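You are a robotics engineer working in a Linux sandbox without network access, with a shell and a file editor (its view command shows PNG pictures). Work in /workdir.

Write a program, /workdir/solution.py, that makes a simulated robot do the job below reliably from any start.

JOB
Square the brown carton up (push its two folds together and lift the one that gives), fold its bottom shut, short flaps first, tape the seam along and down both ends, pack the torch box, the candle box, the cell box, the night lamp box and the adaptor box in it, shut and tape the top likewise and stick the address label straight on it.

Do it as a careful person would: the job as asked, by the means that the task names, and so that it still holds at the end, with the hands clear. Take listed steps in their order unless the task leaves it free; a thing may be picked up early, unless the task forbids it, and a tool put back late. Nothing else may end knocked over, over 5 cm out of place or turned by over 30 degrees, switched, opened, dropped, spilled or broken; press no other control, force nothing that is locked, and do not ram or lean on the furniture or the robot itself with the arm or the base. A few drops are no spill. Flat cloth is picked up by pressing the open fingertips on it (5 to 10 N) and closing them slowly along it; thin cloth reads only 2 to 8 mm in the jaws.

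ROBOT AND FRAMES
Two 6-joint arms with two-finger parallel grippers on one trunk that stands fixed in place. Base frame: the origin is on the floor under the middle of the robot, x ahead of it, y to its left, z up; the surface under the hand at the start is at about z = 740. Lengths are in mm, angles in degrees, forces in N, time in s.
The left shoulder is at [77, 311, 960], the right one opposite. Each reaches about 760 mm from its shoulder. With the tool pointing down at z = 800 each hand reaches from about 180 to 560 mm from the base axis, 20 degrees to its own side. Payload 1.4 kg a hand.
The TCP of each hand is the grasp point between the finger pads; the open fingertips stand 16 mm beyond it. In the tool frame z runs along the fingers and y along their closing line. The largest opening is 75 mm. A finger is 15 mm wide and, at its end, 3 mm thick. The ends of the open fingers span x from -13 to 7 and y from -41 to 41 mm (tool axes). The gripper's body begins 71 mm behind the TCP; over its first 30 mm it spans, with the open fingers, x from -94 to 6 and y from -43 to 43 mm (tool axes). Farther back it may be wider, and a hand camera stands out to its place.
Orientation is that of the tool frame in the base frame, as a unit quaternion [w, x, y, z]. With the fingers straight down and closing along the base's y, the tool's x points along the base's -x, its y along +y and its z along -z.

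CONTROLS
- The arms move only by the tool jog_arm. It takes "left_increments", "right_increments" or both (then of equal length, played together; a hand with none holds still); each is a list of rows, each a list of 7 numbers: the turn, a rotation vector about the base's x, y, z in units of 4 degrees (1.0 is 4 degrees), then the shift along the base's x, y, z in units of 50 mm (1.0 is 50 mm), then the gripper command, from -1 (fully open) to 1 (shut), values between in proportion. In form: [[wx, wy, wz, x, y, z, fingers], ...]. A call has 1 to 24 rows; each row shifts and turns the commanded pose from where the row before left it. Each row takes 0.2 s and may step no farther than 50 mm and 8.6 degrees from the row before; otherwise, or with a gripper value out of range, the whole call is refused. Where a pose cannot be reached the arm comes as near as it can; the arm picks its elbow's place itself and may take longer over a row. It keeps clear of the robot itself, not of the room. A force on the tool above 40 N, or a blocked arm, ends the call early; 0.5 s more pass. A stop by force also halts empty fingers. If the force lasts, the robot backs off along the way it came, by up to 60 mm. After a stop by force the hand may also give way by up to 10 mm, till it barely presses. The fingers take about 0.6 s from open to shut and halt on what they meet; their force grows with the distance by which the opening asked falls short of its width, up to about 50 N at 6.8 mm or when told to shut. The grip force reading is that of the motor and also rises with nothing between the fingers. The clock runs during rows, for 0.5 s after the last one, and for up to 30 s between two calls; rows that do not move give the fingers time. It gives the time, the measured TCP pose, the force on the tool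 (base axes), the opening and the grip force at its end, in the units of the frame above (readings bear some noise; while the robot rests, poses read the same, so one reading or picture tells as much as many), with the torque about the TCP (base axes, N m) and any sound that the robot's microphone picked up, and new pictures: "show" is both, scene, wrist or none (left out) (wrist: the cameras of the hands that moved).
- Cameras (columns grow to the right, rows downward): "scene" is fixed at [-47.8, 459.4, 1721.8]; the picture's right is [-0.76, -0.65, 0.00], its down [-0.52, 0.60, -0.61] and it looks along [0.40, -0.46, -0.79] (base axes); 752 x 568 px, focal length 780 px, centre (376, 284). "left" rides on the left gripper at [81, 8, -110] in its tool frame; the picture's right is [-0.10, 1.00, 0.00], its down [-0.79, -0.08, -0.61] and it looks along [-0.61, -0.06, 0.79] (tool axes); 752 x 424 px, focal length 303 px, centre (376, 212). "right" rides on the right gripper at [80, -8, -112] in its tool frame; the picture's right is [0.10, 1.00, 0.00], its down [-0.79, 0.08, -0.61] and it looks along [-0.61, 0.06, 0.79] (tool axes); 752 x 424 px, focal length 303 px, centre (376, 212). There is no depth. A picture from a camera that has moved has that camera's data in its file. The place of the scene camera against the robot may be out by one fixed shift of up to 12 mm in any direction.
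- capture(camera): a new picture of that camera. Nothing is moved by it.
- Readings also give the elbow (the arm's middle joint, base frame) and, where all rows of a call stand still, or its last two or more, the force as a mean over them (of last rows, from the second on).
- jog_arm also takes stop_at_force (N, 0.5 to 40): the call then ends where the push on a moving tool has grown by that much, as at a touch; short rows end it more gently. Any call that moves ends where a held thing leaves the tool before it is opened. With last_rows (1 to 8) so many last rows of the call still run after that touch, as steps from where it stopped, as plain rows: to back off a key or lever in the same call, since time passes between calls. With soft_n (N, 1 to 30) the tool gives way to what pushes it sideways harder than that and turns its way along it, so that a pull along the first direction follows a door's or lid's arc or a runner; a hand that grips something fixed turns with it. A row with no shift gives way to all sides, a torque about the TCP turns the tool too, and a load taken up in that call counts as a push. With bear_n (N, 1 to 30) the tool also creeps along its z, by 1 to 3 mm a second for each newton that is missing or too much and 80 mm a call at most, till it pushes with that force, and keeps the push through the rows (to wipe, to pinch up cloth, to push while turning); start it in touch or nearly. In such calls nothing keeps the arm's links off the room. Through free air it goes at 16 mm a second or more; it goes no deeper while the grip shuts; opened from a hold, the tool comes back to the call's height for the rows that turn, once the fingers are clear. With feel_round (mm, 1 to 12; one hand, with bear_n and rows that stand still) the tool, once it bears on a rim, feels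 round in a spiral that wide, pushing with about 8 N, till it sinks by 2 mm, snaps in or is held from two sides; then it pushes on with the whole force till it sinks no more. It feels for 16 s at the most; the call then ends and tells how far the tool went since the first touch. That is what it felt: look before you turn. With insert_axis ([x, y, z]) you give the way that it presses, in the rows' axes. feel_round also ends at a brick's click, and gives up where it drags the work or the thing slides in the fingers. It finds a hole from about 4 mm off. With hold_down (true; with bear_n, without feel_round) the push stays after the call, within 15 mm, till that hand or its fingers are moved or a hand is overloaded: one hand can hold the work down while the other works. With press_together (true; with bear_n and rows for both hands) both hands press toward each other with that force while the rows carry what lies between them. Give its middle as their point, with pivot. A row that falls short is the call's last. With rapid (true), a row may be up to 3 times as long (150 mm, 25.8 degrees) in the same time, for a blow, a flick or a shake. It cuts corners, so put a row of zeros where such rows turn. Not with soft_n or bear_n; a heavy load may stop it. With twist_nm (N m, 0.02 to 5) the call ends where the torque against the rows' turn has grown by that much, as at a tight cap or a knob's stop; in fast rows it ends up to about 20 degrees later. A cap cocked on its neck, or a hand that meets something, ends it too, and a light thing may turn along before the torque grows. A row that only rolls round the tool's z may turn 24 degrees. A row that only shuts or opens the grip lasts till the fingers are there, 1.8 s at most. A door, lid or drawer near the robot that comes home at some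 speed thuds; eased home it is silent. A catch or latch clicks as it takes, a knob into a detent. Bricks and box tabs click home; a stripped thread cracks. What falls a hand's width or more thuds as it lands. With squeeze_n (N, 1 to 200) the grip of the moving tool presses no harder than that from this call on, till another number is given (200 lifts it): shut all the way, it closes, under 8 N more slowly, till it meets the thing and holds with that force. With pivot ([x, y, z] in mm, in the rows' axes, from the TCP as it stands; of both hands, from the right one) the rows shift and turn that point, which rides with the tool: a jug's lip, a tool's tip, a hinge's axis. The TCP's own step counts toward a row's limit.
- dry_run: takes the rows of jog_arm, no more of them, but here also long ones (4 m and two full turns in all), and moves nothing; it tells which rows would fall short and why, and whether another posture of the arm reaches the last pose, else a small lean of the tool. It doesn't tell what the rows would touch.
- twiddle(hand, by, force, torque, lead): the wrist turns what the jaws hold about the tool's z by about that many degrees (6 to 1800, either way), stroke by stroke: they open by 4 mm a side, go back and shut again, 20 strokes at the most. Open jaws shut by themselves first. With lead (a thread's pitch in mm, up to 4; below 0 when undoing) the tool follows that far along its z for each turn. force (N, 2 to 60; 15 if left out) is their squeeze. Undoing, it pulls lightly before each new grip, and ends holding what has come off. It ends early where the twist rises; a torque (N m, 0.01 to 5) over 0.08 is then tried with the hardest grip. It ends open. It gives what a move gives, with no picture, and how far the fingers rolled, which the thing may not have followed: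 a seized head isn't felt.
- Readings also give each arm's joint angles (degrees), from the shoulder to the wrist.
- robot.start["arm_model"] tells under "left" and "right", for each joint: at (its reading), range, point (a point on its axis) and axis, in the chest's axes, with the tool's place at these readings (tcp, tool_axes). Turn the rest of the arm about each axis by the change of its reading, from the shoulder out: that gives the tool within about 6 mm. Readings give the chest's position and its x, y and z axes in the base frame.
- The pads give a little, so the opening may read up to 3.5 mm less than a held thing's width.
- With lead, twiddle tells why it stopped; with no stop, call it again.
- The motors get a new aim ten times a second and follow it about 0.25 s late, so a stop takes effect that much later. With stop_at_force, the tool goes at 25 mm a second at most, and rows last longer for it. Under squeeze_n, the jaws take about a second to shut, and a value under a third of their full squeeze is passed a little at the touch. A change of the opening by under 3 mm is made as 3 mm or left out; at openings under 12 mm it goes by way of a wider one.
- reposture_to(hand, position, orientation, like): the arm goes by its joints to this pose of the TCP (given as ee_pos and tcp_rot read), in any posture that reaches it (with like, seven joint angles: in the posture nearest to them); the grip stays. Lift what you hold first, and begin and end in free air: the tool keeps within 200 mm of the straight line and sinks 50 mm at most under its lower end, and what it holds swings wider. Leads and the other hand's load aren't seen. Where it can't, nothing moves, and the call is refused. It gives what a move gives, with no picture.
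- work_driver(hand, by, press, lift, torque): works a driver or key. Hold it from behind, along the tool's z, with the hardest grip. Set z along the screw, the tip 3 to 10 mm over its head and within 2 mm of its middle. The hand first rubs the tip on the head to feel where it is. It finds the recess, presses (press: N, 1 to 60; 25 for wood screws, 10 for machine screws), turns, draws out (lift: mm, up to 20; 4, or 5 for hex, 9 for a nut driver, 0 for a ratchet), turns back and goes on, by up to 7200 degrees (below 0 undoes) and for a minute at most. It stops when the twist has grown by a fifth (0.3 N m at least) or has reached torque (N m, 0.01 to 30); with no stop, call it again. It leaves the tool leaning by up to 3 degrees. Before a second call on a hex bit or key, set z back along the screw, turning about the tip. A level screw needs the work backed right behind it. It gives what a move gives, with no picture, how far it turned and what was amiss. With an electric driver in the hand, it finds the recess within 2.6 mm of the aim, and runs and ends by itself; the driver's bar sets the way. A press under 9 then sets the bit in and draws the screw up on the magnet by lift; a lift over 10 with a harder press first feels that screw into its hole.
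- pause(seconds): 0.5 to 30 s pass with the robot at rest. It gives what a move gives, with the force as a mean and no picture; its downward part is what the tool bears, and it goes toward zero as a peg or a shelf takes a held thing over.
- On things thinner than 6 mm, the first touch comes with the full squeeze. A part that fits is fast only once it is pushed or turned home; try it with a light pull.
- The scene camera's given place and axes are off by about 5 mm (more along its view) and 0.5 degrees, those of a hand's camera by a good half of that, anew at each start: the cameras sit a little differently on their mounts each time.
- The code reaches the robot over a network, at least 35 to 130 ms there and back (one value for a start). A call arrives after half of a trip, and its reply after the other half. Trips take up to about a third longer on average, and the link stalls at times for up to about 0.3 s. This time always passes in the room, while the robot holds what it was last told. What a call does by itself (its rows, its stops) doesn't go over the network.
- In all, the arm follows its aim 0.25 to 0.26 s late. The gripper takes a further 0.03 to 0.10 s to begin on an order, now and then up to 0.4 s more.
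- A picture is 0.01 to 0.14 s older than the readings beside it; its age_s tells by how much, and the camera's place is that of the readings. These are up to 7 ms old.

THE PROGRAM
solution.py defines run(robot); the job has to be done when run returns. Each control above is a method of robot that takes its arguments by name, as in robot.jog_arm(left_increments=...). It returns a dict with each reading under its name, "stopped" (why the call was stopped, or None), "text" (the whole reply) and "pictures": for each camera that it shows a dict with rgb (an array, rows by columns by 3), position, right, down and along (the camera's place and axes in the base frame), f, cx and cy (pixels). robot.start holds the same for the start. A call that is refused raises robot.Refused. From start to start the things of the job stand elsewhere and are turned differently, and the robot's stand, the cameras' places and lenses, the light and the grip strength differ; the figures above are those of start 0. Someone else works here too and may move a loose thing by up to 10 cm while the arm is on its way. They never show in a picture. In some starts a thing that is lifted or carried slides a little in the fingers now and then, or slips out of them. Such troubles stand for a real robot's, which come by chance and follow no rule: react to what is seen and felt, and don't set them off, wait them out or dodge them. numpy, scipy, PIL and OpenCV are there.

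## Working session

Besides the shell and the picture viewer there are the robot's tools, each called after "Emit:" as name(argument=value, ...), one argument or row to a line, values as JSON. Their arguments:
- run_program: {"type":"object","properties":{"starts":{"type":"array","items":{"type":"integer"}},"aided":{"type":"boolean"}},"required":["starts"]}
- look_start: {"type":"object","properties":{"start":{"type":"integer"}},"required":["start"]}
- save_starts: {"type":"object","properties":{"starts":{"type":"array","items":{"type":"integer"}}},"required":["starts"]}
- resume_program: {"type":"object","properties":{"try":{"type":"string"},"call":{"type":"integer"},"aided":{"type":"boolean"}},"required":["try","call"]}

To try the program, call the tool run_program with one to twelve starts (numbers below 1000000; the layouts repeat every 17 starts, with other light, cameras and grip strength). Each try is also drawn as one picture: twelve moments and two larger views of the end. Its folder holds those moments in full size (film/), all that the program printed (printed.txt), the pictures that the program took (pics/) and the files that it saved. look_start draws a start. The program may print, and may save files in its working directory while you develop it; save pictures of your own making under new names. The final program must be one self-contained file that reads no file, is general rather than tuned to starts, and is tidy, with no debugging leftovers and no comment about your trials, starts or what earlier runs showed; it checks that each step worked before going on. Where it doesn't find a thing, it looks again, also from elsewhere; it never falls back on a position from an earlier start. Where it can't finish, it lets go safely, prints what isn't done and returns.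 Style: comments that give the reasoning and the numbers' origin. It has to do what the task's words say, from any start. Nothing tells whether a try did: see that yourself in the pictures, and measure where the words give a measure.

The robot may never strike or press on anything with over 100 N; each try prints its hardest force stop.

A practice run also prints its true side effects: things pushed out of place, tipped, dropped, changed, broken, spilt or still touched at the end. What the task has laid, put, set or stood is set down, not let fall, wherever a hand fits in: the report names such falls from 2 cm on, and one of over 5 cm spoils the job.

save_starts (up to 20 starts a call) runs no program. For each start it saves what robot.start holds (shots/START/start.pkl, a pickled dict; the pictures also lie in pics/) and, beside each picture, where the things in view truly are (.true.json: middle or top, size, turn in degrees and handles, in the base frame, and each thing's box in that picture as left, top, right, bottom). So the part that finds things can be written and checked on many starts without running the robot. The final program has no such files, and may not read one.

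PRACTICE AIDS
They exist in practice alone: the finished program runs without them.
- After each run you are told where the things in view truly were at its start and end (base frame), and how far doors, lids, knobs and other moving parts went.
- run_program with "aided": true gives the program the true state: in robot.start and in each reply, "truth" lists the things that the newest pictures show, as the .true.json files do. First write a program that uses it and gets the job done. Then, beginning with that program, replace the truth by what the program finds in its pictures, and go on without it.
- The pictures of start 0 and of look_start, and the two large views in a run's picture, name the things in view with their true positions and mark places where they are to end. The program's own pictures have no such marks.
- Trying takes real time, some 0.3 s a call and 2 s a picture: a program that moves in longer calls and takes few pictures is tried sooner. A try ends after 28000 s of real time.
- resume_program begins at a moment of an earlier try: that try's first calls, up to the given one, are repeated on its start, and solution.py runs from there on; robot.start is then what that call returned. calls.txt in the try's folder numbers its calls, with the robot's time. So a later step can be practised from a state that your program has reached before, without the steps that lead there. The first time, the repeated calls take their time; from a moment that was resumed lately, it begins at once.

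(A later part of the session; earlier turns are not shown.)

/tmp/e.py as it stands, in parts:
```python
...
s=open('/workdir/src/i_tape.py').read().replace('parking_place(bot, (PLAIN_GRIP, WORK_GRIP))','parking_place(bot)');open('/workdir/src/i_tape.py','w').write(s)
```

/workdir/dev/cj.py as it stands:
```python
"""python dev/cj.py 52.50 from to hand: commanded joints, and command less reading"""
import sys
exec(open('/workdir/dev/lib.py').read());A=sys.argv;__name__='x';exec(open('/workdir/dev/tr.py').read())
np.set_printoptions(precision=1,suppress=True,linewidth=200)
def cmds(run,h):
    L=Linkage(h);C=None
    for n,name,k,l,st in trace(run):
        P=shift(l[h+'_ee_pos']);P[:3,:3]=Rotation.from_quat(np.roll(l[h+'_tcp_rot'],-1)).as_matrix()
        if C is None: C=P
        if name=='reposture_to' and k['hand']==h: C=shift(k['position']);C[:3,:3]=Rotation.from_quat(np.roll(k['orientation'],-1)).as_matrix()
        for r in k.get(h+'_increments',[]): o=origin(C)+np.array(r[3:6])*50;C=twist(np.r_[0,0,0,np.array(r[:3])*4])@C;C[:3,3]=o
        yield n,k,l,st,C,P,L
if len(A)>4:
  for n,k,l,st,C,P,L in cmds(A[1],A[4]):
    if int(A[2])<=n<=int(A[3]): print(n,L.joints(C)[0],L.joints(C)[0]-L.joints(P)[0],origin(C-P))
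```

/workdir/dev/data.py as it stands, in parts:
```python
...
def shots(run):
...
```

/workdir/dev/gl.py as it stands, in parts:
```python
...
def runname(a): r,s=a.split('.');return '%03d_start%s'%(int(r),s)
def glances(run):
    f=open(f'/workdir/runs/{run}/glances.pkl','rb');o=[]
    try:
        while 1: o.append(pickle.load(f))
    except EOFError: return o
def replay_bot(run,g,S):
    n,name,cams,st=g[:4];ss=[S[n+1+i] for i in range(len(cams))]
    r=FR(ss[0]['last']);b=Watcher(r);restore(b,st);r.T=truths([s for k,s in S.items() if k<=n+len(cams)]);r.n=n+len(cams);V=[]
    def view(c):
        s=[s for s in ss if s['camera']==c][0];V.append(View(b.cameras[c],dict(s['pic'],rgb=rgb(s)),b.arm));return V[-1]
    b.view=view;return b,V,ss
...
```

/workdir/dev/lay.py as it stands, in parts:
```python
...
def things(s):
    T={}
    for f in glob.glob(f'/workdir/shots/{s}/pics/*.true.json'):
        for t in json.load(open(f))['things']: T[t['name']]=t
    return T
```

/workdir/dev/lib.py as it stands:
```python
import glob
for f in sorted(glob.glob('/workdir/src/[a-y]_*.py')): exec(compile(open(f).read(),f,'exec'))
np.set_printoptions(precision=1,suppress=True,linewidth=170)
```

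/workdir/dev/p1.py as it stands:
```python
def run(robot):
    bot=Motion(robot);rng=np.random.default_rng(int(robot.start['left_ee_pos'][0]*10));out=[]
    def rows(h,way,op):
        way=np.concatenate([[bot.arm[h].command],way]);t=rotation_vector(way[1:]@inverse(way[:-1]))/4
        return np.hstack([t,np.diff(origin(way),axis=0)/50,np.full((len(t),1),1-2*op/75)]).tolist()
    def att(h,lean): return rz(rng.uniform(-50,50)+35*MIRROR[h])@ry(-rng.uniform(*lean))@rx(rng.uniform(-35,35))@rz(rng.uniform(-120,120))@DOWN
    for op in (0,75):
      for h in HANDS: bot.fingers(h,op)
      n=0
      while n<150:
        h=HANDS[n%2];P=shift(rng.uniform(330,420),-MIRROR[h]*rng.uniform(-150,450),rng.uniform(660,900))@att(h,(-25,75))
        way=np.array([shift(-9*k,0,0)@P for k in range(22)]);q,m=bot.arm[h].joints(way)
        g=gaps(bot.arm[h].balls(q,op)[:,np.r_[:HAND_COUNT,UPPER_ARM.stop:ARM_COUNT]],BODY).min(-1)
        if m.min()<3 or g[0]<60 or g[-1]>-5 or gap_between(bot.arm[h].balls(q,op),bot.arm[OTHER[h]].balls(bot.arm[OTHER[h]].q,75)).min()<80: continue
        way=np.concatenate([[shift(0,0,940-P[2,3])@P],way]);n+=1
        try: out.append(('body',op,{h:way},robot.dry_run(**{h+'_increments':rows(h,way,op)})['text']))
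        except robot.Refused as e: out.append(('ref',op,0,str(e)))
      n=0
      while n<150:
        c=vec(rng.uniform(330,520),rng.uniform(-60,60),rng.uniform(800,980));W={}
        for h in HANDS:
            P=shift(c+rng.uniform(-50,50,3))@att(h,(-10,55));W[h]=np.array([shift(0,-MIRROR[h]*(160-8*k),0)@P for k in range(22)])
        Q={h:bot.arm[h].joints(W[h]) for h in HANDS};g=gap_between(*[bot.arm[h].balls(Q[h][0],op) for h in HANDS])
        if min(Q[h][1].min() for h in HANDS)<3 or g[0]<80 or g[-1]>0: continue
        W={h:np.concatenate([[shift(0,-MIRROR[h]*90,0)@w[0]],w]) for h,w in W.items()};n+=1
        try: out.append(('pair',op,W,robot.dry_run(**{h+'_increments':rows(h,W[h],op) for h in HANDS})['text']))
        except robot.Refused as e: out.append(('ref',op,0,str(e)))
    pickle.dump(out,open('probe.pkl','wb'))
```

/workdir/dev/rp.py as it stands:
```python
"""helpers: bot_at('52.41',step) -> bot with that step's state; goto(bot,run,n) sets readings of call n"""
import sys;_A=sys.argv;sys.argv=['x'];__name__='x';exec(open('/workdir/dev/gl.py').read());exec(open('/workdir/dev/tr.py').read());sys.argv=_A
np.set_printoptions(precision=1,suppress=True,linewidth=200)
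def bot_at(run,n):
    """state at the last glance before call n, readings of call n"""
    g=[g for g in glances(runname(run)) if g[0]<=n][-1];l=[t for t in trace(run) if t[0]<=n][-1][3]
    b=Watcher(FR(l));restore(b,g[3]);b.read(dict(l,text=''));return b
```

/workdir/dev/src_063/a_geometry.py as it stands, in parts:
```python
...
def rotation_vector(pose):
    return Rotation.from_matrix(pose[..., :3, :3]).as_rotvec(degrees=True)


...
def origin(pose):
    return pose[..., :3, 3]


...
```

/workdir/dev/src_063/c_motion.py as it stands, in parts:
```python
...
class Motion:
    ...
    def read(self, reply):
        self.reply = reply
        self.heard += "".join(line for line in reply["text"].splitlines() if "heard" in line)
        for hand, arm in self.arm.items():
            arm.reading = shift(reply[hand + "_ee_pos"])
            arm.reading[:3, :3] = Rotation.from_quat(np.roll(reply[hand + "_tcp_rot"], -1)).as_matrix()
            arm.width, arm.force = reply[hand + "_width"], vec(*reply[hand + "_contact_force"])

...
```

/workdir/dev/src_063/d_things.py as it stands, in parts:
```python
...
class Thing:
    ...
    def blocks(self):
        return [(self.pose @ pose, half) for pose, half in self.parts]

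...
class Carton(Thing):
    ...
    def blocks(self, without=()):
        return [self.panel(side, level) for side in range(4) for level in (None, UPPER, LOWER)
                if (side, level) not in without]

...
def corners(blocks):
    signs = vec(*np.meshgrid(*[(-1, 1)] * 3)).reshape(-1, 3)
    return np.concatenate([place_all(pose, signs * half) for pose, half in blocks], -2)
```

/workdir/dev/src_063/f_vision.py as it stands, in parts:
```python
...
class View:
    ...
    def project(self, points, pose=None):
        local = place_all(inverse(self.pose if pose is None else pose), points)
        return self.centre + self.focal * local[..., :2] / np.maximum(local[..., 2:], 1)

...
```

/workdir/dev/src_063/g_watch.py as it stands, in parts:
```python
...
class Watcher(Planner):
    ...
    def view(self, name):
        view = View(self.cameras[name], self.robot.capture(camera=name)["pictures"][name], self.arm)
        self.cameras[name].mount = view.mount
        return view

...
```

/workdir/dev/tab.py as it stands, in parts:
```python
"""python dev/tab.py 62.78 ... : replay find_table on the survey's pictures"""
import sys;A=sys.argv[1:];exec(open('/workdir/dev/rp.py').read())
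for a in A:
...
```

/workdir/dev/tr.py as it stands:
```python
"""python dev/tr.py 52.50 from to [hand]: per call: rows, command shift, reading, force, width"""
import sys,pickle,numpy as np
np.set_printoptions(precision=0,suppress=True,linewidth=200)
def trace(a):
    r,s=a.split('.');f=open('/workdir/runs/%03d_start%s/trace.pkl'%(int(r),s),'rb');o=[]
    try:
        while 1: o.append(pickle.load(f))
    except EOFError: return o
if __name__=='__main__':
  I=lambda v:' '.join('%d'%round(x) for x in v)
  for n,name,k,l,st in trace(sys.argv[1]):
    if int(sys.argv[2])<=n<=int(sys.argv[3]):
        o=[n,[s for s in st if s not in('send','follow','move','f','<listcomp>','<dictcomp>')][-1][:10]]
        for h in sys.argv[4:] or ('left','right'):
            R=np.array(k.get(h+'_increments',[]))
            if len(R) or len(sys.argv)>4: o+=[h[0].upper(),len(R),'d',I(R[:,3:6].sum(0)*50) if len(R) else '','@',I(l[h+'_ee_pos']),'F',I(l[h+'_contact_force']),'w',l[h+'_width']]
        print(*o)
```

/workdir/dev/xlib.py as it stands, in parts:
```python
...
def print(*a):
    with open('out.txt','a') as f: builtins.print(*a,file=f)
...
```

View /tmp/m.png

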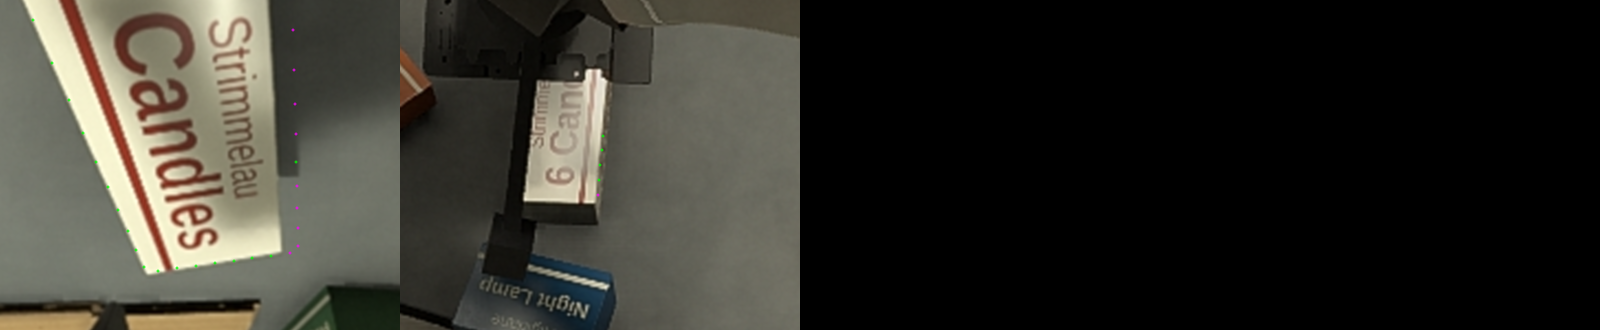

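```bash
cd /workdir; cat src/f_vision.py
```

```text
# ---------------------------------------------------------------------------------------------
# Seeing. A thing is first found roughly by its colour; then its outline is laid on the edges in
# the pictures. The same fit measures the errors of the joints' readings and the cameras' mounts.
# ---------------------------------------------------------------------------------------------


def above(value, level, width):
    return 0.5 + 0.5 * np.tanh((value - level) / width)


# How likely a pixel has a colour, from log(red / green), log(green / blue) and log(brightness),
# each less that of the grey table, which takes out the light's and the camera's cast.
COLOURS = {
    "brown": lambda u, v, w: above(u, 0.17, 0.06) * above(v, 0.25, 0.1) * above(-u, -0.6, 0.1),
    "orange": lambda u, v, w: above(u, 0.5, 0.15) * above(v, 0.3, 0.2),
    "yellow": lambda u, v, w: above(v - 2 * np.abs(u - 0.04), 0.3, 0.08),
    "red": lambda u, v, w: above(u - v, 0.45, 0.2),
    "green": lambda u, v, w: above(-u, 0.12, 0.1) * above(v, 0.15, 0.1),
    "blue": lambda u, v, w: above(-u - v, 0.35, 0.2) * above(-v, 0.05, 0.08),
    "white": lambda u, v, w: above(w, 0.35, 0.25) * above(-u - v, -0.45, 0.12),
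    "grey": lambda u, v, w: above(-np.abs(u + v), -0.15, 0.05) * above(-np.abs(w), -0.45, 0.15),
    "black": lambda u, v, w: above(-w, 0.6, 0.35),
}
# How far a camera's mount may be out (shift, turn), and for a hand's camera also the base of its
# arm (shift, turn) and the readings of the six joints; after the robot's description.
MOUNT, BASE, JOINTS = slice(0, 6), slice(6, 12), slice(12, 18)
HAND_ERRORS = np.repeat([2.0, 0.3, 8.0, 0.6, 2.0, 2.5], 3)
CAMERA_ERRORS = {"left": HAND_ERRORS, "right": HAND_ERRORS, "scene": np.repeat([8, 0.5, 0, 0, 0, 0], 3)}
JITTER = np.repeat([0.8, 0.2], 3)       # what the play in the joints adds from picture to picture


def sample(image, pixels):
    flat = pixels.reshape(-1, pixels.shape[-2], 2).astype(np.float32)
    return cv2.remap(image, flat, None, cv2.INTER_LINEAR).reshape(pixels.shape[:-1] + image.shape[2:])


def shades_of(rgb):
    """What COLOURS goes by. The 10 grey levels keep the grain in dark places from counting."""
    return np.log(rgb + 10) @ np.float32([[1, 0, 1 / 3], [-1, 1, 1 / 3], [0, -1, 1 / 3]])


def depth_along(eye, rays, blocks):
    """How far each ray (of length 1) runs before it meets one of the blocks."""
    depth = np.full(rays.shape[:-1], np.inf)
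    for pose, half in blocks:
        start, way = place(inverse(pose), eye), rays @ pose[:3, :3] + 1e-12
        a, b = (-half - start) / way, (half - start) / way
        enter, leave = np.minimum(a, b).max(-1), np.maximum(a, b).min(-1)
        depth = np.where((enter < leave) & (enter > 0), np.minimum(depth, enter), depth)
    return depth


class Camera:
    def __init__(self, name):
        self.name = name
        self.errors = np.zeros(18)      # as in CAMERA_ERRORS
        self.grey = None                # the table's colour to this camera
        self.mount = None               # its pose on its hand


class View:
    """A picture, and how the arms stood when it was taken."""

    def __init__(self, camera, picture, arms):
        self.camera, self.focal, self.centre = camera, picture["f"], vec(picture["cx"], picture["cy"]) - 0.5
        self.mount = shift(picture["position"])
        self.mount[:3, :3] = np.transpose([picture[axis] for axis in ("right", "down", "along")])
        if camera.name in arms:
            self.mount = inverse(arms[camera.name].reading) @ self.mount
        self.arms = {hand: (arm.q - arm.offset, arm.width, arm) for hand, arm in arms.items()}
        self.rgb = cv2.GaussianBlur(np.float32(picture["rgb"]), (0, 0), 0.8)
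        self.aim()

    def pose_with(self, errors):
        name = self.camera.name
        pose = self.mount @ twist(errors[MOUNT])
        if name in HANDS:
            pose = Linkage(name, errors[BASE]).tool_pose(self.arms[name][0] + errors[JOINTS]) @ pose
        return pose

    def aim(self):
        """Work out where the camera was, and which pixels the arms leave free."""
        self.pose = self.pose_with(self.camera.errors)
        self.free = np.ones(self.rgb.shape[:2], np.float32)
        balls = [move_balls(inverse(self.pose), fill(BODY[:1], 40) + (0, 0, 0, 12))]
        for hand, (q, width, arm) in self.arms.items():
            if hand == self.camera.name:
                balls.append(move_balls(inverse(self.mount), hand_balls(width)[:-7] + (0, 0, 0, 3)))
            else:
                balls.append(move_balls(inverse(self.pose), arm.balls(q + arm.offset, width) + (0, 0, 0, 18)))
        for x, y, z, radius in np.vstack(balls):
            if z > radius:
                middle = np.int32(self.centre + vec(x, y) * self.focal / z)
                cv2.circle(self.free, middle.tolist(), int(self.focal * radius / z), 0, -1)

    def project(self, points, pose=None):
        local = place_all(inverse(self.pose if pose is None else pose), points)
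        return self.centre + self.focal * local[..., :2] / np.maximum(local[..., 2:], 1)

    def table_shades(self):
        """The shades of the pixels that are neither coloured nor the robot's, on the table."""
        pixels = self.project(vec(*np.meshgrid(np.arange(330, 620, 8), np.arange(-480, 300, 8)), TABLE))
        shades = shades_of(sample(self.rgb, pixels))[sample(self.free, pixels) > 0.99]
        return shades[np.abs(shades[:, 0] + shades[:, 1]) < 0.35]

    def colour(self, name, rgb):
        return COLOURS[name](*np.moveaxis(shades_of(rgb) - np.float32(self.camera.grey), -1, 0))

    def map_of(self, colour):
        """At half size: where the colour shows, and where anything but the robot does."""
        free = self.free[::2, ::2]
        return cv2.blur(np.dstack([self.colour(colour, self.rgb[::2, ::2]) * free, free]), (3, 3))


def find(thing, views, reach, turn, allowed=lambda poses: 1):
    """The thing, moved over the table to where its colours show on it but not round it."""
    looks, middle, marks = thing.but(skin=thing.marks or thing.skin).looks(), origin(thing.pose), []
    for colour in dict(looks):
        blocks = [b for c, b in looks if c == colour]
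        inside = fill(blocks, min(50, max(b[1].max() for b in blocks) / 3))[:, :3] - middle
        centre, size, angle = cv2.minAreaRect(np.float32(corners(blocks) - middle)[:, :2].copy())
        frame = cv2.boxPoints((centre, np.add(size, 24), angle))
        ring = np.linspace(frame, np.roll(frame, 1, 0), 8, endpoint=False).reshape(-1, 2)
        beside = np.argmax(inside[:, 2] - 3 * norm(ring[:, None] - inside[:, :2]), 1)
        ring = vec(*ring.T, inside[beside, 2])      # as high as the thing is next to it
        inside = np.random.default_rng(0).permutation(inside)[:80]
        weights = np.r_[np.ones(len(inside)) / len(inside), -0.8 * np.ones(len(ring)) / len(ring)]
        maps = [view.map_of(colour) for view in views]
        marks.append((np.vstack([inside, ring]), weights, maps))

    def moves(rows):
        return shift(middle) @ shift(rows[..., 0], rows[..., 1], 0) @ rz(rows[..., 2])

    def merit(rows):
        total = 0
        for points, weights, maps in marks:
            points = place_all(moves(rows), points)
            sums = sum(sample(m, view.project(points) / 2) for m, view in zip(maps, views))
            total = total + sums[..., 0] / (sums[..., 1] + 1) @ weights    # a mean over who sees it
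        return total * allowed(moves(rows) @ shift(-middle) @ thing.pose)

    most = np.r_[np.broadcast_to(reach, 2), turn]
    row, _ = search(merit, -most, most, int(300 + most[0] * most[1] / 50), 6)
    close = np.minimum(most, (40, 40, 90))
    row, _ = search(merit, row - close, row + close, 300, 9)
    return thing.but(pose=moves(row) @ shift(-middle) @ thing.pose)


def find_flaps(carton, views):
    """The carton with its upper flaps turned to cover most brown and least else. Its outline
    would fit just as well with a flap taken for shut that truly stands up."""
    gains = [np.minimum(view.map_of("brown"), (0.4, 1)) @ (2.5, -0.5) for view in views]

    def merit(guess):
        total = -2 * np.abs(guess.flaps - carton.flaps).sum()     # a few pixels prove nothing
        for view, gain in zip(views, gains):
            covered = np.zeros(gain.shape, np.uint8)
            for panel in np.int32(np.round(view.project(corners(guess.blocks())) / 2)).reshape(-1, 8, 2):
                cv2.fillConvexPoly(covered, cv2.convexHull(panel), 1)
            total += gain[covered > 0].sum()
        return total

    best = carton
    for side in (LEFT, RIGHT, FAR, NEAR):
        best = max([best] + [best.folded([side], angle) for angle in range(-40, 91, 10)], key=merit)
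    return best


class Outline:
    """Points on the outline of a thing in one view, and the edges that cross near each."""

    def __init__(self, thing, view, others, reach):
        self.view, eye, looks = view, origin(view.pose), thing.looks()
        rows = []       # (frame's number, point, tangent, outward) in that frame
        for number, (colour, (pose, half)) in enumerate(looks):
            seen_from = place(inverse(pose), eye)
            for along, a, b, i, j in [(k, (k + 1) % 3, (k + 2) % 3, i, j)
                                      for k in range(3) for i in (-1, 1) for j in (-1, 1)]:
                # An edge is on the outline where just one of its two faces is turned to the camera.
                if colour and half[along] > 5 and (i * seen_from[a] > half[a]) != (j * seen_from[b] > half[b]):
                    tangent, outward = np.eye(3)[along], i * np.eye(3)[a] + j * np.eye(3)[b]
                    for t in np.linspace(3 - half[along], half[along] - 3, int(2 + half[along] ** 0.6)):
                        rows.append(np.r_[number, outward * half + t * tangent, tangent, outward])
        for middle, radius in thing.rims:
            if place(inverse(thing.pose), eye)[2] > middle[2] + 20:
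                for turned in rz(np.linspace(0, 360, int(6 + radius / 2), endpoint=False)):
                    rows.append(np.r_[-1, middle + radius * turned[:3, 0], turned[:3, 1], turned[:3, 0]])
        rows = np.reshape(rows, (-1, 10))
        self.numbers, self.local = rows[:, 0].astype(int), rows[:, 1:4]
        frames, points = self.frames(thing)[self.numbers], self.points(self.frames(thing))
        across = unit(np.cross(points - eye, rotate(frames, rows[:, 4:7])))
        across *= np.sign((across * rotate(frames, rows[:, 7:])).sum(-1))[:, None]

        def behind(step, blocks):
            return depth_along(eye, unit(points + step * across - eye), blocks) - norm(points - eye)

        # An edge in front of the thing itself counts if it stands well off it, and off the outline.
        close, wide = (behind(step, [b for _, b in looks]) for step in (0.7, 7))
        outer = np.isinf(close) & (self.numbers >= 0)
        inner = (close > 12) & (wide > 12) & np.isfinite(wide) | (self.numbers < 0)
        pixels = view.project(points)
        tangents = unit(view.project(points + rotate(frames, rows[:, 4:7])) - pixels)
        normals = tangents[:, ::-1] * (1, -1)
        normals *= np.sign(((view.project(points + across) - pixels) * normals).sum(-1))[:, None]
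        keep = (outer & np.isinf(wide) | inner & ~outer) & (behind(1, others) > -3)
        keep &= sample(view.free, pixels[:, None] + normals[:, None] * [[-4], [4]]).min(-1) > 0.99
        self.numbers, self.local, self.pixels, self.normals = (
            a[keep] for a in (self.numbers, self.local, pixels, normals))
        if keep.any():
            self.scan(tangents[keep], outer[keep], np.array([c for c, _ in looks])[self.numbers],
                      int(3 + reach * view.focal / norm(points - eye).mean()), min(0.4, 2 / reach))

    def scan(self, tangents, outer, colours, reach, stray):
        """Across each point: where the picture changes most (`at`, in pixels) and how clearly.

        An edge where the thing's colour does not end counts by `stray` only."""
        steps = np.arange(-reach - 3, reach + 4)
        line = self.pixels[:, None] + self.normals[:, None] * steps[:, None]
        rgb = sum(sample(self.view.rgb, line + t * tangents[:, None]) for t in (-2, 0, 2)) / 3
        shades = shades_of(rgb)
        change = norm(rgb[:, 2:] - rgb[:, :-2])
        before, here, after = change[:, 1:-3], change[:, 2:-2], change[:, 3:-1]
        self.at = steps[3:-3] + 0.5 * (after - before) / np.maximum(2 * here - before - after, 1e-6)
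        # Brightness counts for less than colour, since shadows change it too.
        contrast = norm((shades[:, 4:-2] - shades[:, 2:-4]) * (1, 1, 0.4))
        free = sample(self.view.free, line) > 0.99
        self.clear = (here >= before) * (here > after) * free[:, :-6] * free[:, 6:] / (1 + 0.01 / (contrast**2 + 1e-9))
        for colour in set(colours[outer]):
            has = self.view.colour(colour, rgb)
            right = outer & (colours == colour)
            self.clear[right] *= (stray + 1.2 * has[:, :-6] * (1 - has[:, 6:]))[right]
            if colour == "black":   # its yellow print shows better than its edges, but lies within them
                beyond = np.maximum.accumulate(self.view.colour("yellow", rgb)[:, ::-1], 1)[:, ::-1]
                self.clear[right] *= 1 - beyond[right, 6:]

    @staticmethod
    def frames(thing):
        return np.array([pose for _, (pose, _) in thing.looks()] + [thing.pose])

    def points(self, frames):
        return place(frames[self.numbers], self.local)

    def offsets(self, frames, pose):
        """By how many pixels the points move outward, with the thing and the camera placed so."""
        return ((self.view.project(self.points(frames), pose) - self.pixels) * self.normals).sum(-1)

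    def match(self, offsets, blur):
        """The edge that each point is drawn to, and how surely (0 to 1) there is one."""
        pull = self.clear * np.exp(-0.5 * np.minimum(((self.at - offsets[:, None]) / blur) ** 2, 50))
        total = pull.sum(-1) + 1e-9
        return (pull * self.at).sum(-1) / total, total / (total + 0.15)


def fit_once(things, freedoms, views, others, reach, calibrate):
    """Move the things' outlines onto the edges within `reach` mm of them.

    The unknowns, each in units of how far it may be out, are the things' freedoms, a jitter for
    each view and, to calibrate, the cameras' errors. The outlines are linear in them."""
    cameras = list(dict.fromkeys(v.camera for v in views)) if calibrate else []
    ends = np.cumsum([0] + [len(f) for f in freedoms] + [6] * len(views) + [18] * len(cameras))
    columns = {id(key): slice(a, b) for key, a, b in zip(things + views + cameras, ends, ends[1:])}
    tiny, outlines, expected = 0.01, [], np.zeros(ends[-1])
    for camera in cameras:
        expected[columns[id(camera)]] = -camera.errors / np.maximum(CAMERA_ERRORS[camera.name], 1e-9)
    for thing, freedom in zip(things, freedoms):
        frames = Outline.frames(thing)
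        nudged = [Outline.frames(thing.varied(by)) if by.any() else frames for by in tiny * np.diag(freedom)]
        hiding = list(others) + [b for t in things if t is not thing for b in t.blocks()]
        for view in views:
            line = Outline(thing, view, hiding, reach)
            if len(line.pixels) < 5:
                continue
            line.thing, line.slopes = thing, np.zeros((ends[-1], len(line.pixels)))
            line.slopes[columns[id(thing)]] = [line.offsets(f, view.pose) / tiny for f in nudged]
            line.slopes[columns[id(view)]] = [line.offsets(frames, view.pose @ twist(by)) / tiny
                                              for by in tiny * np.diag(JITTER)]
            if calibrate:
                line.slopes[columns[id(view.camera)]] = [
                    line.offsets(frames, view.pose_with(view.camera.errors + by)) / tiny
                    for by in tiny * np.diag(CAMERA_ERRORS[view.camera.name])]
            outlines.append(line)
    unknowns = np.zeros(ends[-1])
    for share in np.linspace(1, 0, 14):
        normal, right = np.eye(ends[-1]), expected.copy()
        for line in outlines:
            widest = line.at.shape[1] / 4
            blur = max(1.0, widest / 5) ** (1 - share) * widest ** share
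            edge, sure = line.match(unknowns @ line.slopes, blur)
            normal += (line.slopes * sure) @ line.slopes.T / (1 + blur) ** 2
            right += (line.slopes * sure) @ edge / (1 + blur) ** 2
        unknowns = np.linalg.solve(normal, right)
    for camera in cameras:
        camera.errors = camera.errors + unknowns[columns[id(camera)]] * CAMERA_ERRORS[camera.name]
    for view in views if calibrate else ():
        view.aim()
    for view in views: view.jitter = unknowns[columns[id(view)]] * JITTER  # DEBUG
    fit_once.lines = [(l, unknowns @ l.slopes) for l in outlines]  # DEBUG
    doubts, fitted = np.sqrt(np.diag(inverse(normal))), []
    for thing, freedom in zip(things, freedoms):
        hits = [line.match(unknowns @ line.slopes, 1.2)[1] > 0.4 for line in outlines if line.thing is thing]
        fitted.append(thing.varied(unknowns[columns[id(thing)]] * freedom))
        fitted[-1].proof = np.concatenate(hits + [[False] * 5]).mean()  # the share of it that showed
        fitted[-1].doubt = doubts[columns[id(thing)]] * freedom
    return fitted


def fit(things, freedoms, views, others=(), reaches=(14, 4), calibrate=False):
    for reach in reaches:
        things = fit_once(things, freedoms, views, others, reach, calibrate)
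    return things
```

```bash
cd /workdir; export OMP_NUM_THREADS=1 OPENBLAS_NUM_THREADS=1; cat > /tmp/a.py <<'EOF'
exec(open('/workdir/dev/rp.py').read())
run=runname('64.101');S={s['n']:s for s in shots(run)}
ims=[]
for g in glances(run):
    n,name,cams=g[:3]
    if n+len(cams) not in (97,112,127): continue
    b,V,ss=replay_bot(run,g,S)
    v=b.view(cams[0]);t=b.things[name]
    im=np.ascontiguousarray(np.uint8(v.rgb)[:,:,::-1])
    for p in v.project(corners(t.blocks())): cv2.circle(im,np.int32(p).tolist(),3,(0,0,255),-1)
    ims.append(im);print(origin(t.pose),b.arm['left'].q,origin(b.arm['left'].pose),ss[0]['pic'].get('age_s'), b.arm['left'].force)
cv2.imwrite('/tmp/m.png',np.vstack(ims))
EOF
python /tmp/a.py; python dev/tr.py 64.101 93 98 left; grep -n "^95\|^94\|^96" runs/064_start101/calls.txt | cut -c1-250
```

```text
[592.2 136.6 755. ] [ 12.   64.1  45.9  49.5  65.5 -56.1] [591.5 148.8 822.7] 0.047 [ 0.8 -0.5  1.6]
[591.9 136.4 755. ] [ 11.7  64.2  45.7  50.8  65.7 -56.4] [588.1 153.7 820.6] 0.024 [2.5 0.4 2.7]
[593.3 136.6 755. ] [ 12.6  65.3  43.3  51.9  67.6 -59. ] [592.6 150.  821.2] 0.035 [-0.4 -0.4  2.4]
94 travel L 0 d  @ 388 21 1010 F -1 2 0 w 0.0
95 travel L 9 d 192 128 -213 @ 586 148 810 F 1 0 2 w 67.9
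98 travel L 6 d -95 44 88 @ 482 195 872 F -3 1 -3 w 0.0
94:94 146.6 s jog_arm
95:95 149.0 s jog_arm
96:96 149.2 s capture
```

View /tmp/m.png

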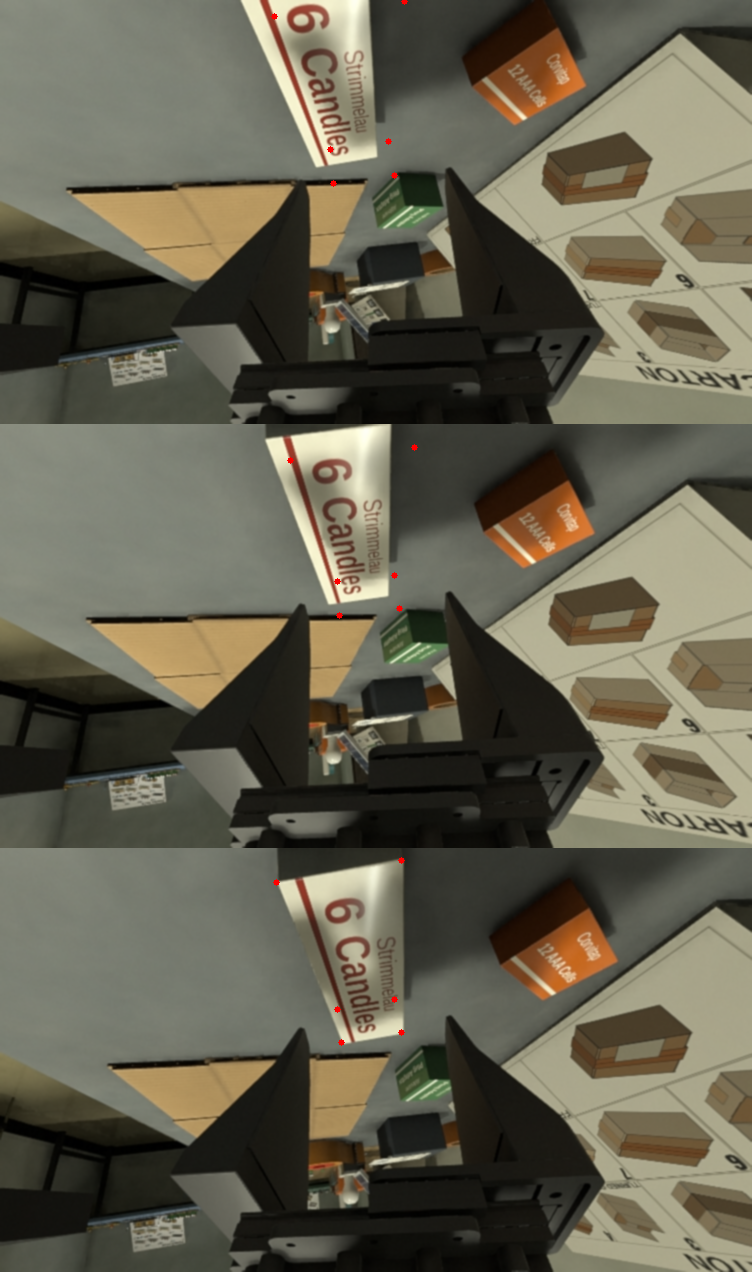

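```bash
cd /workdir; export OMP_NUM_THREADS=1 OPENBLAS_NUM_THREADS=1; cat > /tmp/a.py <<'EOF'
exec(open('/workdir/dev/rp.py').read())
run=runname('64.101');S={s['n']:s for s in shots(run)}
for g in glances(run):
    n,name,cams=g[:3]
    if n+len(cams) not in (97,112,127,100,115): continue
    b,V,ss=replay_bot(run,g,S)
    v=b.view(cams[0]);print(n,origin(v.mount),rotation_vector(v.mount),ss[0]['pic'].get('age_s'),ss[0]['last']['left_joint angles'],ss[0]['last']['time'])
T=trace('64.101')
for t in T:
    if t[0] in (94,95,109,110,124,125): print(t[0],t[1],str(t[2])[-900:] if t[0]==95 else '',t[3].get('left_ee_pos'),t[3].get('text','')[:300] if t[0] in(95,110) else '')
EOF
python /tmp/a.py | cut -c1-1500; sed -n 92,99p runs/064_start101/calls.txt; cat dev/tr.py | head -30
```

```text
92 142.1 s capture
93 142.2 s capture
94 146.6 s jog_arm
95 149.0 s jog_arm
96 149.2 s capture
97 149.3 s capture
98 151.6 s jog_arm
99 151.7 s capture
"""python dev/tr.py 52.50 from to [hand]: per call: rows, command shift, reading, force, width"""
import sys,pickle,numpy as np
np.set_printoptions(precision=0,suppress=True,linewidth=200)
def trace(a):
    r,s=a.split('.');f=open('/workdir/runs/%03d_start%s/trace.pkl'%(int(r),s),'rb');o=[]
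    try:
        while 1: o.append(pickle.load(f))
    except EOFError: return o
if __name__=='__main__':
  I=lambda v:' '.join('%d'%round(x) for x in v)
  for n,name,k,l,st in trace(sys.argv[1]):
    if int(sys.argv[2])<=n<=int(sys.argv[3]):
        o=[n,[s for s in st if s not in('send','follow','move','f','<listcomp>','<dictcomp>')][-1][:10]]
        for h in sys.argv[4:] or ('left','right'):
            R=np.array(k.get(h+'_increments',[]))
            if len(R) or len(sys.argv)>4: o+=[h[0].upper(),len(R),'d',I(R[:,3:6].sum(0)*50) if len(R) else '','@',I(l[h+'_ee_pos']),'F',I(l[h+'_contact_force']),'w',l[h+'_width']]
        print(*o)Traceback (most recent call last):
  File "/tmp/a.py", line 7, in <module>
    v=b.view(cams[0]);print(n,origin(v.mount),rotation_vector(v.mount),ss[0]['pic'].get('age_s'),ss[0]['last']['left_joint angles'],ss[0]['last']['time'])
                                                                                                                                    ~~~~~~~~~~~~~^^^^^^^^
KeyError: 'time'
```

```bash
cd /workdir; export OMP_NUM_THREADS=1 OPENBLAS_NUM_THREADS=1; cat > /tmp/a.py <<'EOF'
exec(open('/workdir/dev/rp.py').read())
run=runname('64.101');S={s['n']:s for s in shots(run)}
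for g in glances(run):
    n,name,cams=g[:3]
    if n+len(cams) not in (97,112,127,100,115): continue
    b,V,ss=replay_bot(run,g,S)
    v=b.view(cams[0]);print(n,origin(v.mount),rotation_vector(v.mount),ss[0]['pic'].get('age_s'),ss[0]['last']['left_joint angles'])
T=trace('64.101')
for t in T:
    if t[0] in (95,110,125):
        R=np.array(t[2]['left_increments']);print(t[0],t[3].get('left_ee_pos'));print((R[:,:6]*[4,4,4,50,50,50]).round(1))
EOF
python /tmp/a.py | cut -c1-300; python dev/cj.py 64.101 94 96 left;python dev/cj.py 64.101 124 126 left
```

```text
95 [  80.4    9.  -110.5] [-28.8 -31.3  91.8] 0.047 [13.5, 63.7, 0.0, 45.9, 55.0, 69.3, -54.9]
98 [  80.     8.4 -110.8] [-28.6 -31.3  91.7] 0.025 [15.7, 41.5, 0.0, 71.6, 63.1, 82.3, -55.1]
110 [  80.9    8.4 -110.1] [-28.6 -31.4  91.7] 0.024 [13.2, 63.8, 0.0, 45.9, 56.2, 69.5, -55.2]
113 [  80.1    7.7 -110.5] [-28.6 -31.3  91.7] 0.022 [14.9, 53.4, 0.0, 57.4, 51.9, 108.2, -23.7]
125 [  81.3    7.3 -110. ] [-28.3 -31.3  91.6] 0.035 [14.1, 64.9, 0.0, 43.5, 57.2, 71.5, -57.7]
95 [586.2, 147.8, 810.5]
[[ -0.5   2.1  -0.7   7.9  -0.4  -7.4]
 [ -0.4   4.4  -1.2  21.9   4.8 -20.7]
 [ -1.6   6.2  -1.9  32.6  11.  -31.8]
 [ -2.7   5.3  -2.   31.   15.3 -31.7]
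 [ -3.7   4.4  -2.   29.   19.3 -31.5]
 [ -4.6   3.4  -1.9  26.5  23.1 -31.1]
 [ -5.3   2.2  -1.7  23.7  26.6 -30.5]
 [ -3.8   0.8  -1.   13.7  19.1 -19.4]
 [ -1.8   0.2  -0.4   5.8   9.3  -8.8]]
110 [582.7, 152.7, 808.9]
[[ -0.7   2.2  -0.5   8.1  -0.6  -7.9]
 [ -0.7   5.2  -0.2  18.5   7.2 -22.3]
 [ -1.8   7.9  -0.4  25.9  14.  -34.2]
 [ -2.9   7.5  -0.5  23.   16.9 -33.6]
 [ -4.3   6.8  -0.5  21.5  18.8 -32.7]
 [ -5.3   6.   -0.4  18.8  20.7 -30.8]
 [ -6.3   5.1  -0.2  16.2  22.3 -28.2]
 [ -7.    3.9   0.   13.7  23.5 -25.1]
 [ -4.9   1.9   0.2   7.7  15.8 -14.5]
 [ -2.3   0.7   0.1   3.2   7.4  -6.2]]
125 [587.2, 149.3, 809.6]
[[  0.7  -1.   -1.8  10.5   3.2  -6. ]
 [  1.1  -1.7  -4.4  20.5   5.7 -14.3]
 [  2.2  -2.9  -6.5  32.7  12.8 -24.5]
 [  2.1  -2.7  -6.5  31.1  15.2 -26. ]
 [  1.9  -2.5  -6.4  29.   17.3 -27.2]
 [  1.7  -2.3  -6.4  26.7  19.1 -28.3]
 [  1.6  -2.2  -6.3  24.2  20.7 -29.4]
 [  1.4  -2.1  -6.4  21.6  22.  -30.5]
 [  0.8  -1.3  -4.2  12.5  15.  -20.4]
 [  0.4  -0.6  -1.9   5.3   7.   -9.5]]
94 [ 53.6  25.2  74.3  59.  122.7 -15.4] [-0.   0.4 -0.  -0.2  0.6  0. ] [ 1.6  0.  -1.5]
95 [ 13.5  64.4  47.9  53.6  69.1 -55.4] [-0.   0.7  1.7 -1.3 -0.2 -0.5] [ -4.5   1.  -14.5]
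124 [35.  19.4 77.3 58.6 74.9 20.2] [ 0.1  0.1 -0.  -0.2  0.3  0.4] [ 0.6 -1.1 -0.6]
125 [ 13.9  65.6  44.8  56.7  71.1 -58.1] [-0.1  0.7  1.2 -0.5 -0.3 -0.3] [ -4.9   1.8 -12.1]
```

```bash
cd /workdir; cat src/b_arm.py; ls dev
```

```text
# ---------------------------------------------------------------------------------------------
# The arms. Link lengths and ranges are those of robot.start["arm_model"]; its third joint never
# moves and is left out. The elbow stops at about 20 degrees, short of its listed range.
# ---------------------------------------------------------------------------------------------

HANDS = ("left", "right")
OTHER = {"left": "right", "right": "left"}
MIRROR = {"left": -1.0, "right": 1.0}
ARM_BASE = {"left": vec(60, 300, 960), "right": vec(60, -300, 960)}
JOINT_LOW = vec(-148, -88, 20, -88, 2, -118)
JOINT_HIGH = vec(173, 118, 165, 88, 178, 118)
FLANGE = ry(90) @ shift(44, 0, 166.3)       # from the wrist's centre to the TCP
STIFFNESS = vec(80, 80, 80, 10, 10, 10)     # N m per radian: reported force over the joints' lag
DOWN = ry(180)                              # fingers down, camera on the robot's side
TIP = 16.0                                  # the fingertips lie this far beyond the TCP
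FULL_OPENING = 75.0


def _row(start, end, count):
    return np.linspace(start, end, count)


# Balls (x, y, z, radius) that fill the hand, measured in pictures of one hand taken by the other.
# A finger is a wedge, straight on the camera's side; its y counts from its inner face.
FINGER = np.vstack([_row((7 - r, y, z, r), (back, y, z, r), count) for z, y, r, back, count in (
    (13.5, 1, 2.5, -5, 3), (7, 1.5, 3, -10, 3), (0, 2, 3.5, -15, 4), (-8, 3, 4, -21, 4),
    (-18, 4.5, 5.5, -29, 4), (-30, 6.5, 7, -40, 4), (-44, 9, 9.5, -62, 5), (-60, 11, 12, -81, 5))])
PALM = np.vstack(
    [_row((x, -33, -79, 11), (x, 33, -79, 11), 4) for x in (-84, -44, -4)]      # finger rails
    + [_row((-44, 0, -105, 31), (-44, 0, -166, 31), 3), [(-78, 0, -95, 17)],    # motors
       _row((-6, 0, -122, 8), (64, 0, -120, 8), 6), [(86, 0, -117, 21)]])       # stalk and camera
ARM = ((1, _row((0, 0, 90, 35), (0, 0, 264, 45), 4)),                           # (link, its balls)
       (2, _row((40, 0, 50, 36), (245, 0, 60, 36), 6)),
       (3, np.array([(76, 0, 58, 38), (33, 0, 28, 36)], float)))


def hand_balls(opening):
    finger = FINGER + [0, opening / 2, 0, 0]
    return np.vstack([finger, finger * [1, -1, 1, 1], PALM])


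def move_balls(pose, balls):
    centres = place_all(pose, balls[:, :3])
    return np.concatenate([centres, np.broadcast_to(balls[:, 3:], centres.shape[:-1] + (1,))], -1)


def gaps(balls, blocks):
    """For each ball, its distance from the nearest block. A block is (pose, half sizes)."""
    centres, nearest = balls[..., :3].astype(np.float32), np.float32(500)
    for pose, half in blocks:
        pose = pose.astype(np.float32)
        d = np.abs((centres - origin(pose)[..., None, :]) @ pose[..., :3, :3]) - np.float32(half)
        x, y, z = np.moveaxis(d, -1, 0)
        outside = np.sqrt(np.maximum(x, 0) ** 2 + np.maximum(y, 0) ** 2 + np.maximum(z, 0) ** 2)
        nearest = np.minimum(nearest, outside + np.minimum(np.maximum(np.maximum(x, y), z), 0))
    return nearest - balls[..., 3]


def gap_between(a, b):
    """The distance between two sets of balls."""
    a, b = a.astype(np.float32), b.astype(np.float32)
    pa, pb = a[..., :3], b[..., :3]
    square = ((pa**2).sum(-1)[..., :, None] + (pb**2).sum(-1)[..., None, :]
              - 2 * pa @ np.swapaxes(pb, -1, -2))
    return (np.sqrt(np.abs(square)) - a[..., :, None, 3] - b[..., None, :, 3]).min((-1, -2))


class Linkage:
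    """The geometry of one arm."""

    least_bend = 0.0

    def __init__(self, hand, error=np.zeros(6)):
        self.mirror, self.base = MIRROR[hand], shift(ARM_BASE[hand]) @ twist(error)

    def links(self, q):
        """The frame after each of the six joints."""
        q, s = np.moveaxis(np.asarray(q, float), -1, 0), self.mirror
        frames = [self.base @ rz(s * q[0])]
        for step in (shift(20, 0, 0) @ ry(q[1]), shift(0, 0, 264) @ ry(q[2] - 90),
                     shift(245, 0, 60) @ ry(q[3]), shift(74, 0, 0) @ rz(s * (90 - q[4])), rx(s * q[5])):
            frames.append(frames[-1] @ step)
        return frames

    def tool_pose(self, q):
        return self.links(q)[-1] @ FLANGE

    def joints(self, tool):
        """Joint angles for a tool pose, and the degrees left to the nearest limit (< 0: no reach)."""
        s, wrist = self.mirror, inverse(self.base) @ tool @ inverse(FLANGE)
        x, y, z = np.moveaxis(origin(wrist), -1, 0)
        azimuth = atan2(y, x)
        m = rz(-azimuth) @ wrist
        yaw = np.degrees(np.arcsin(np.clip(m[..., 1, 0], -1, 1)))
        pitch = wrap(atan2(-m[..., 2, 0], m[..., 0, 0]) - 60) + 60
        roll = atan2(-m[..., 1, 2], m[..., 1, 1])
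        out, up = np.hypot(x, y) - 20 - 74 * cos(pitch), z + 74 * sin(pitch)
        upper, fore, span = 264.0, np.hypot(245, 60), np.hypot(out, up)
        bend = np.degrees(np.arccos(np.clip((span**2 - upper**2 - fore**2) / (2 * upper * fore), -1, 1)))
        lacking = np.maximum(0, self.least_bend - bend)
        bend = bend + lacking
        shoulder = atan2(out, up) - atan2(fore * sin(bend), upper + fore * cos(bend))
        elbow = bend + atan2(60, 245)
        q = vec(s * azimuth, shoulder, elbow, pitch + 90 - shoulder - elbow, 90 - s * yaw, s * roll)
        return q, self.spare(q) - lacking - np.maximum(0, span - upper - fore) / 3

    def spare(self, q):
        return np.minimum(q - JOINT_LOW, JOINT_HIGH - q).min(-1)

    def give(self, q, force, at):
        """How far the command has to lead the joints for the tool point `at` to push with `force`."""
        s, frames = self.mirror, self.links(q)
        point = place(frames[-1] @ FLANGE, at)
        axes = ((2, s), (1, 1), (1, 1), (1, 1), (2, -s), (0, s))
        torque = [sign * (np.cross(f[..., :3, axis], point - origin(f)) * force).sum(-1) / 1000
                  for f, (axis, sign) in zip(frames, axes)]
        return np.degrees(vec(*torque) / STIFFNESS)

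    def balls(self, q, opening, load=None):
        """The balls of fingers, palm, arm and whatever it carries, in this order."""
        frames = self.links(q)
        tool = frames[-1] @ FLANGE
        parts = [move_balls(tool, hand_balls(opening))] + [move_balls(frames[i], b) for i, b in ARM]
        return np.concatenate(parts + ([] if load is None else [move_balls(tool, load)]), -2)


build.py
cal1.py
cal2.py
cal3.py
cal3b.py
cj.py
data.py
dbg.py
design.py
e1.py
e10.py
e11.py
e12.py
e13.py
e14.py
e15.py
e16.py
e17.py
e18.py
e19.py
e2.py
e20.py
e21.py
e22.py
e23.py
e24.py
e25.py
e26.py
e27.py
e28.py
e29.py
e3.py
e30.py
e31.py
e32.py
e33.py
e4.py
e5.py
e6.py
e7.py
e8.py
e9.py
ed.py
fake.py
fs.py
fs2.py
g55.py
geo.py
gl.py
kin.py
last.sh
lay
lay.py
lib.py
mk.sh
mk2.sh
mkstate.py
mont.py
o.sh
off5.py
p1.py
p2.py
pic.py
po.py
rp.py
s.py
sim.py
src_049
src_055
src_060
src_063
t.sh
t0.py
t1.py
tab.py
tapesearch.py
top.py
tr.py
ts2.py
v1.py
v2.py
v3.py
v4.py
v5.py
v6.py
v7.py
v8.py
x50.py
x55.py
xlib.py
```

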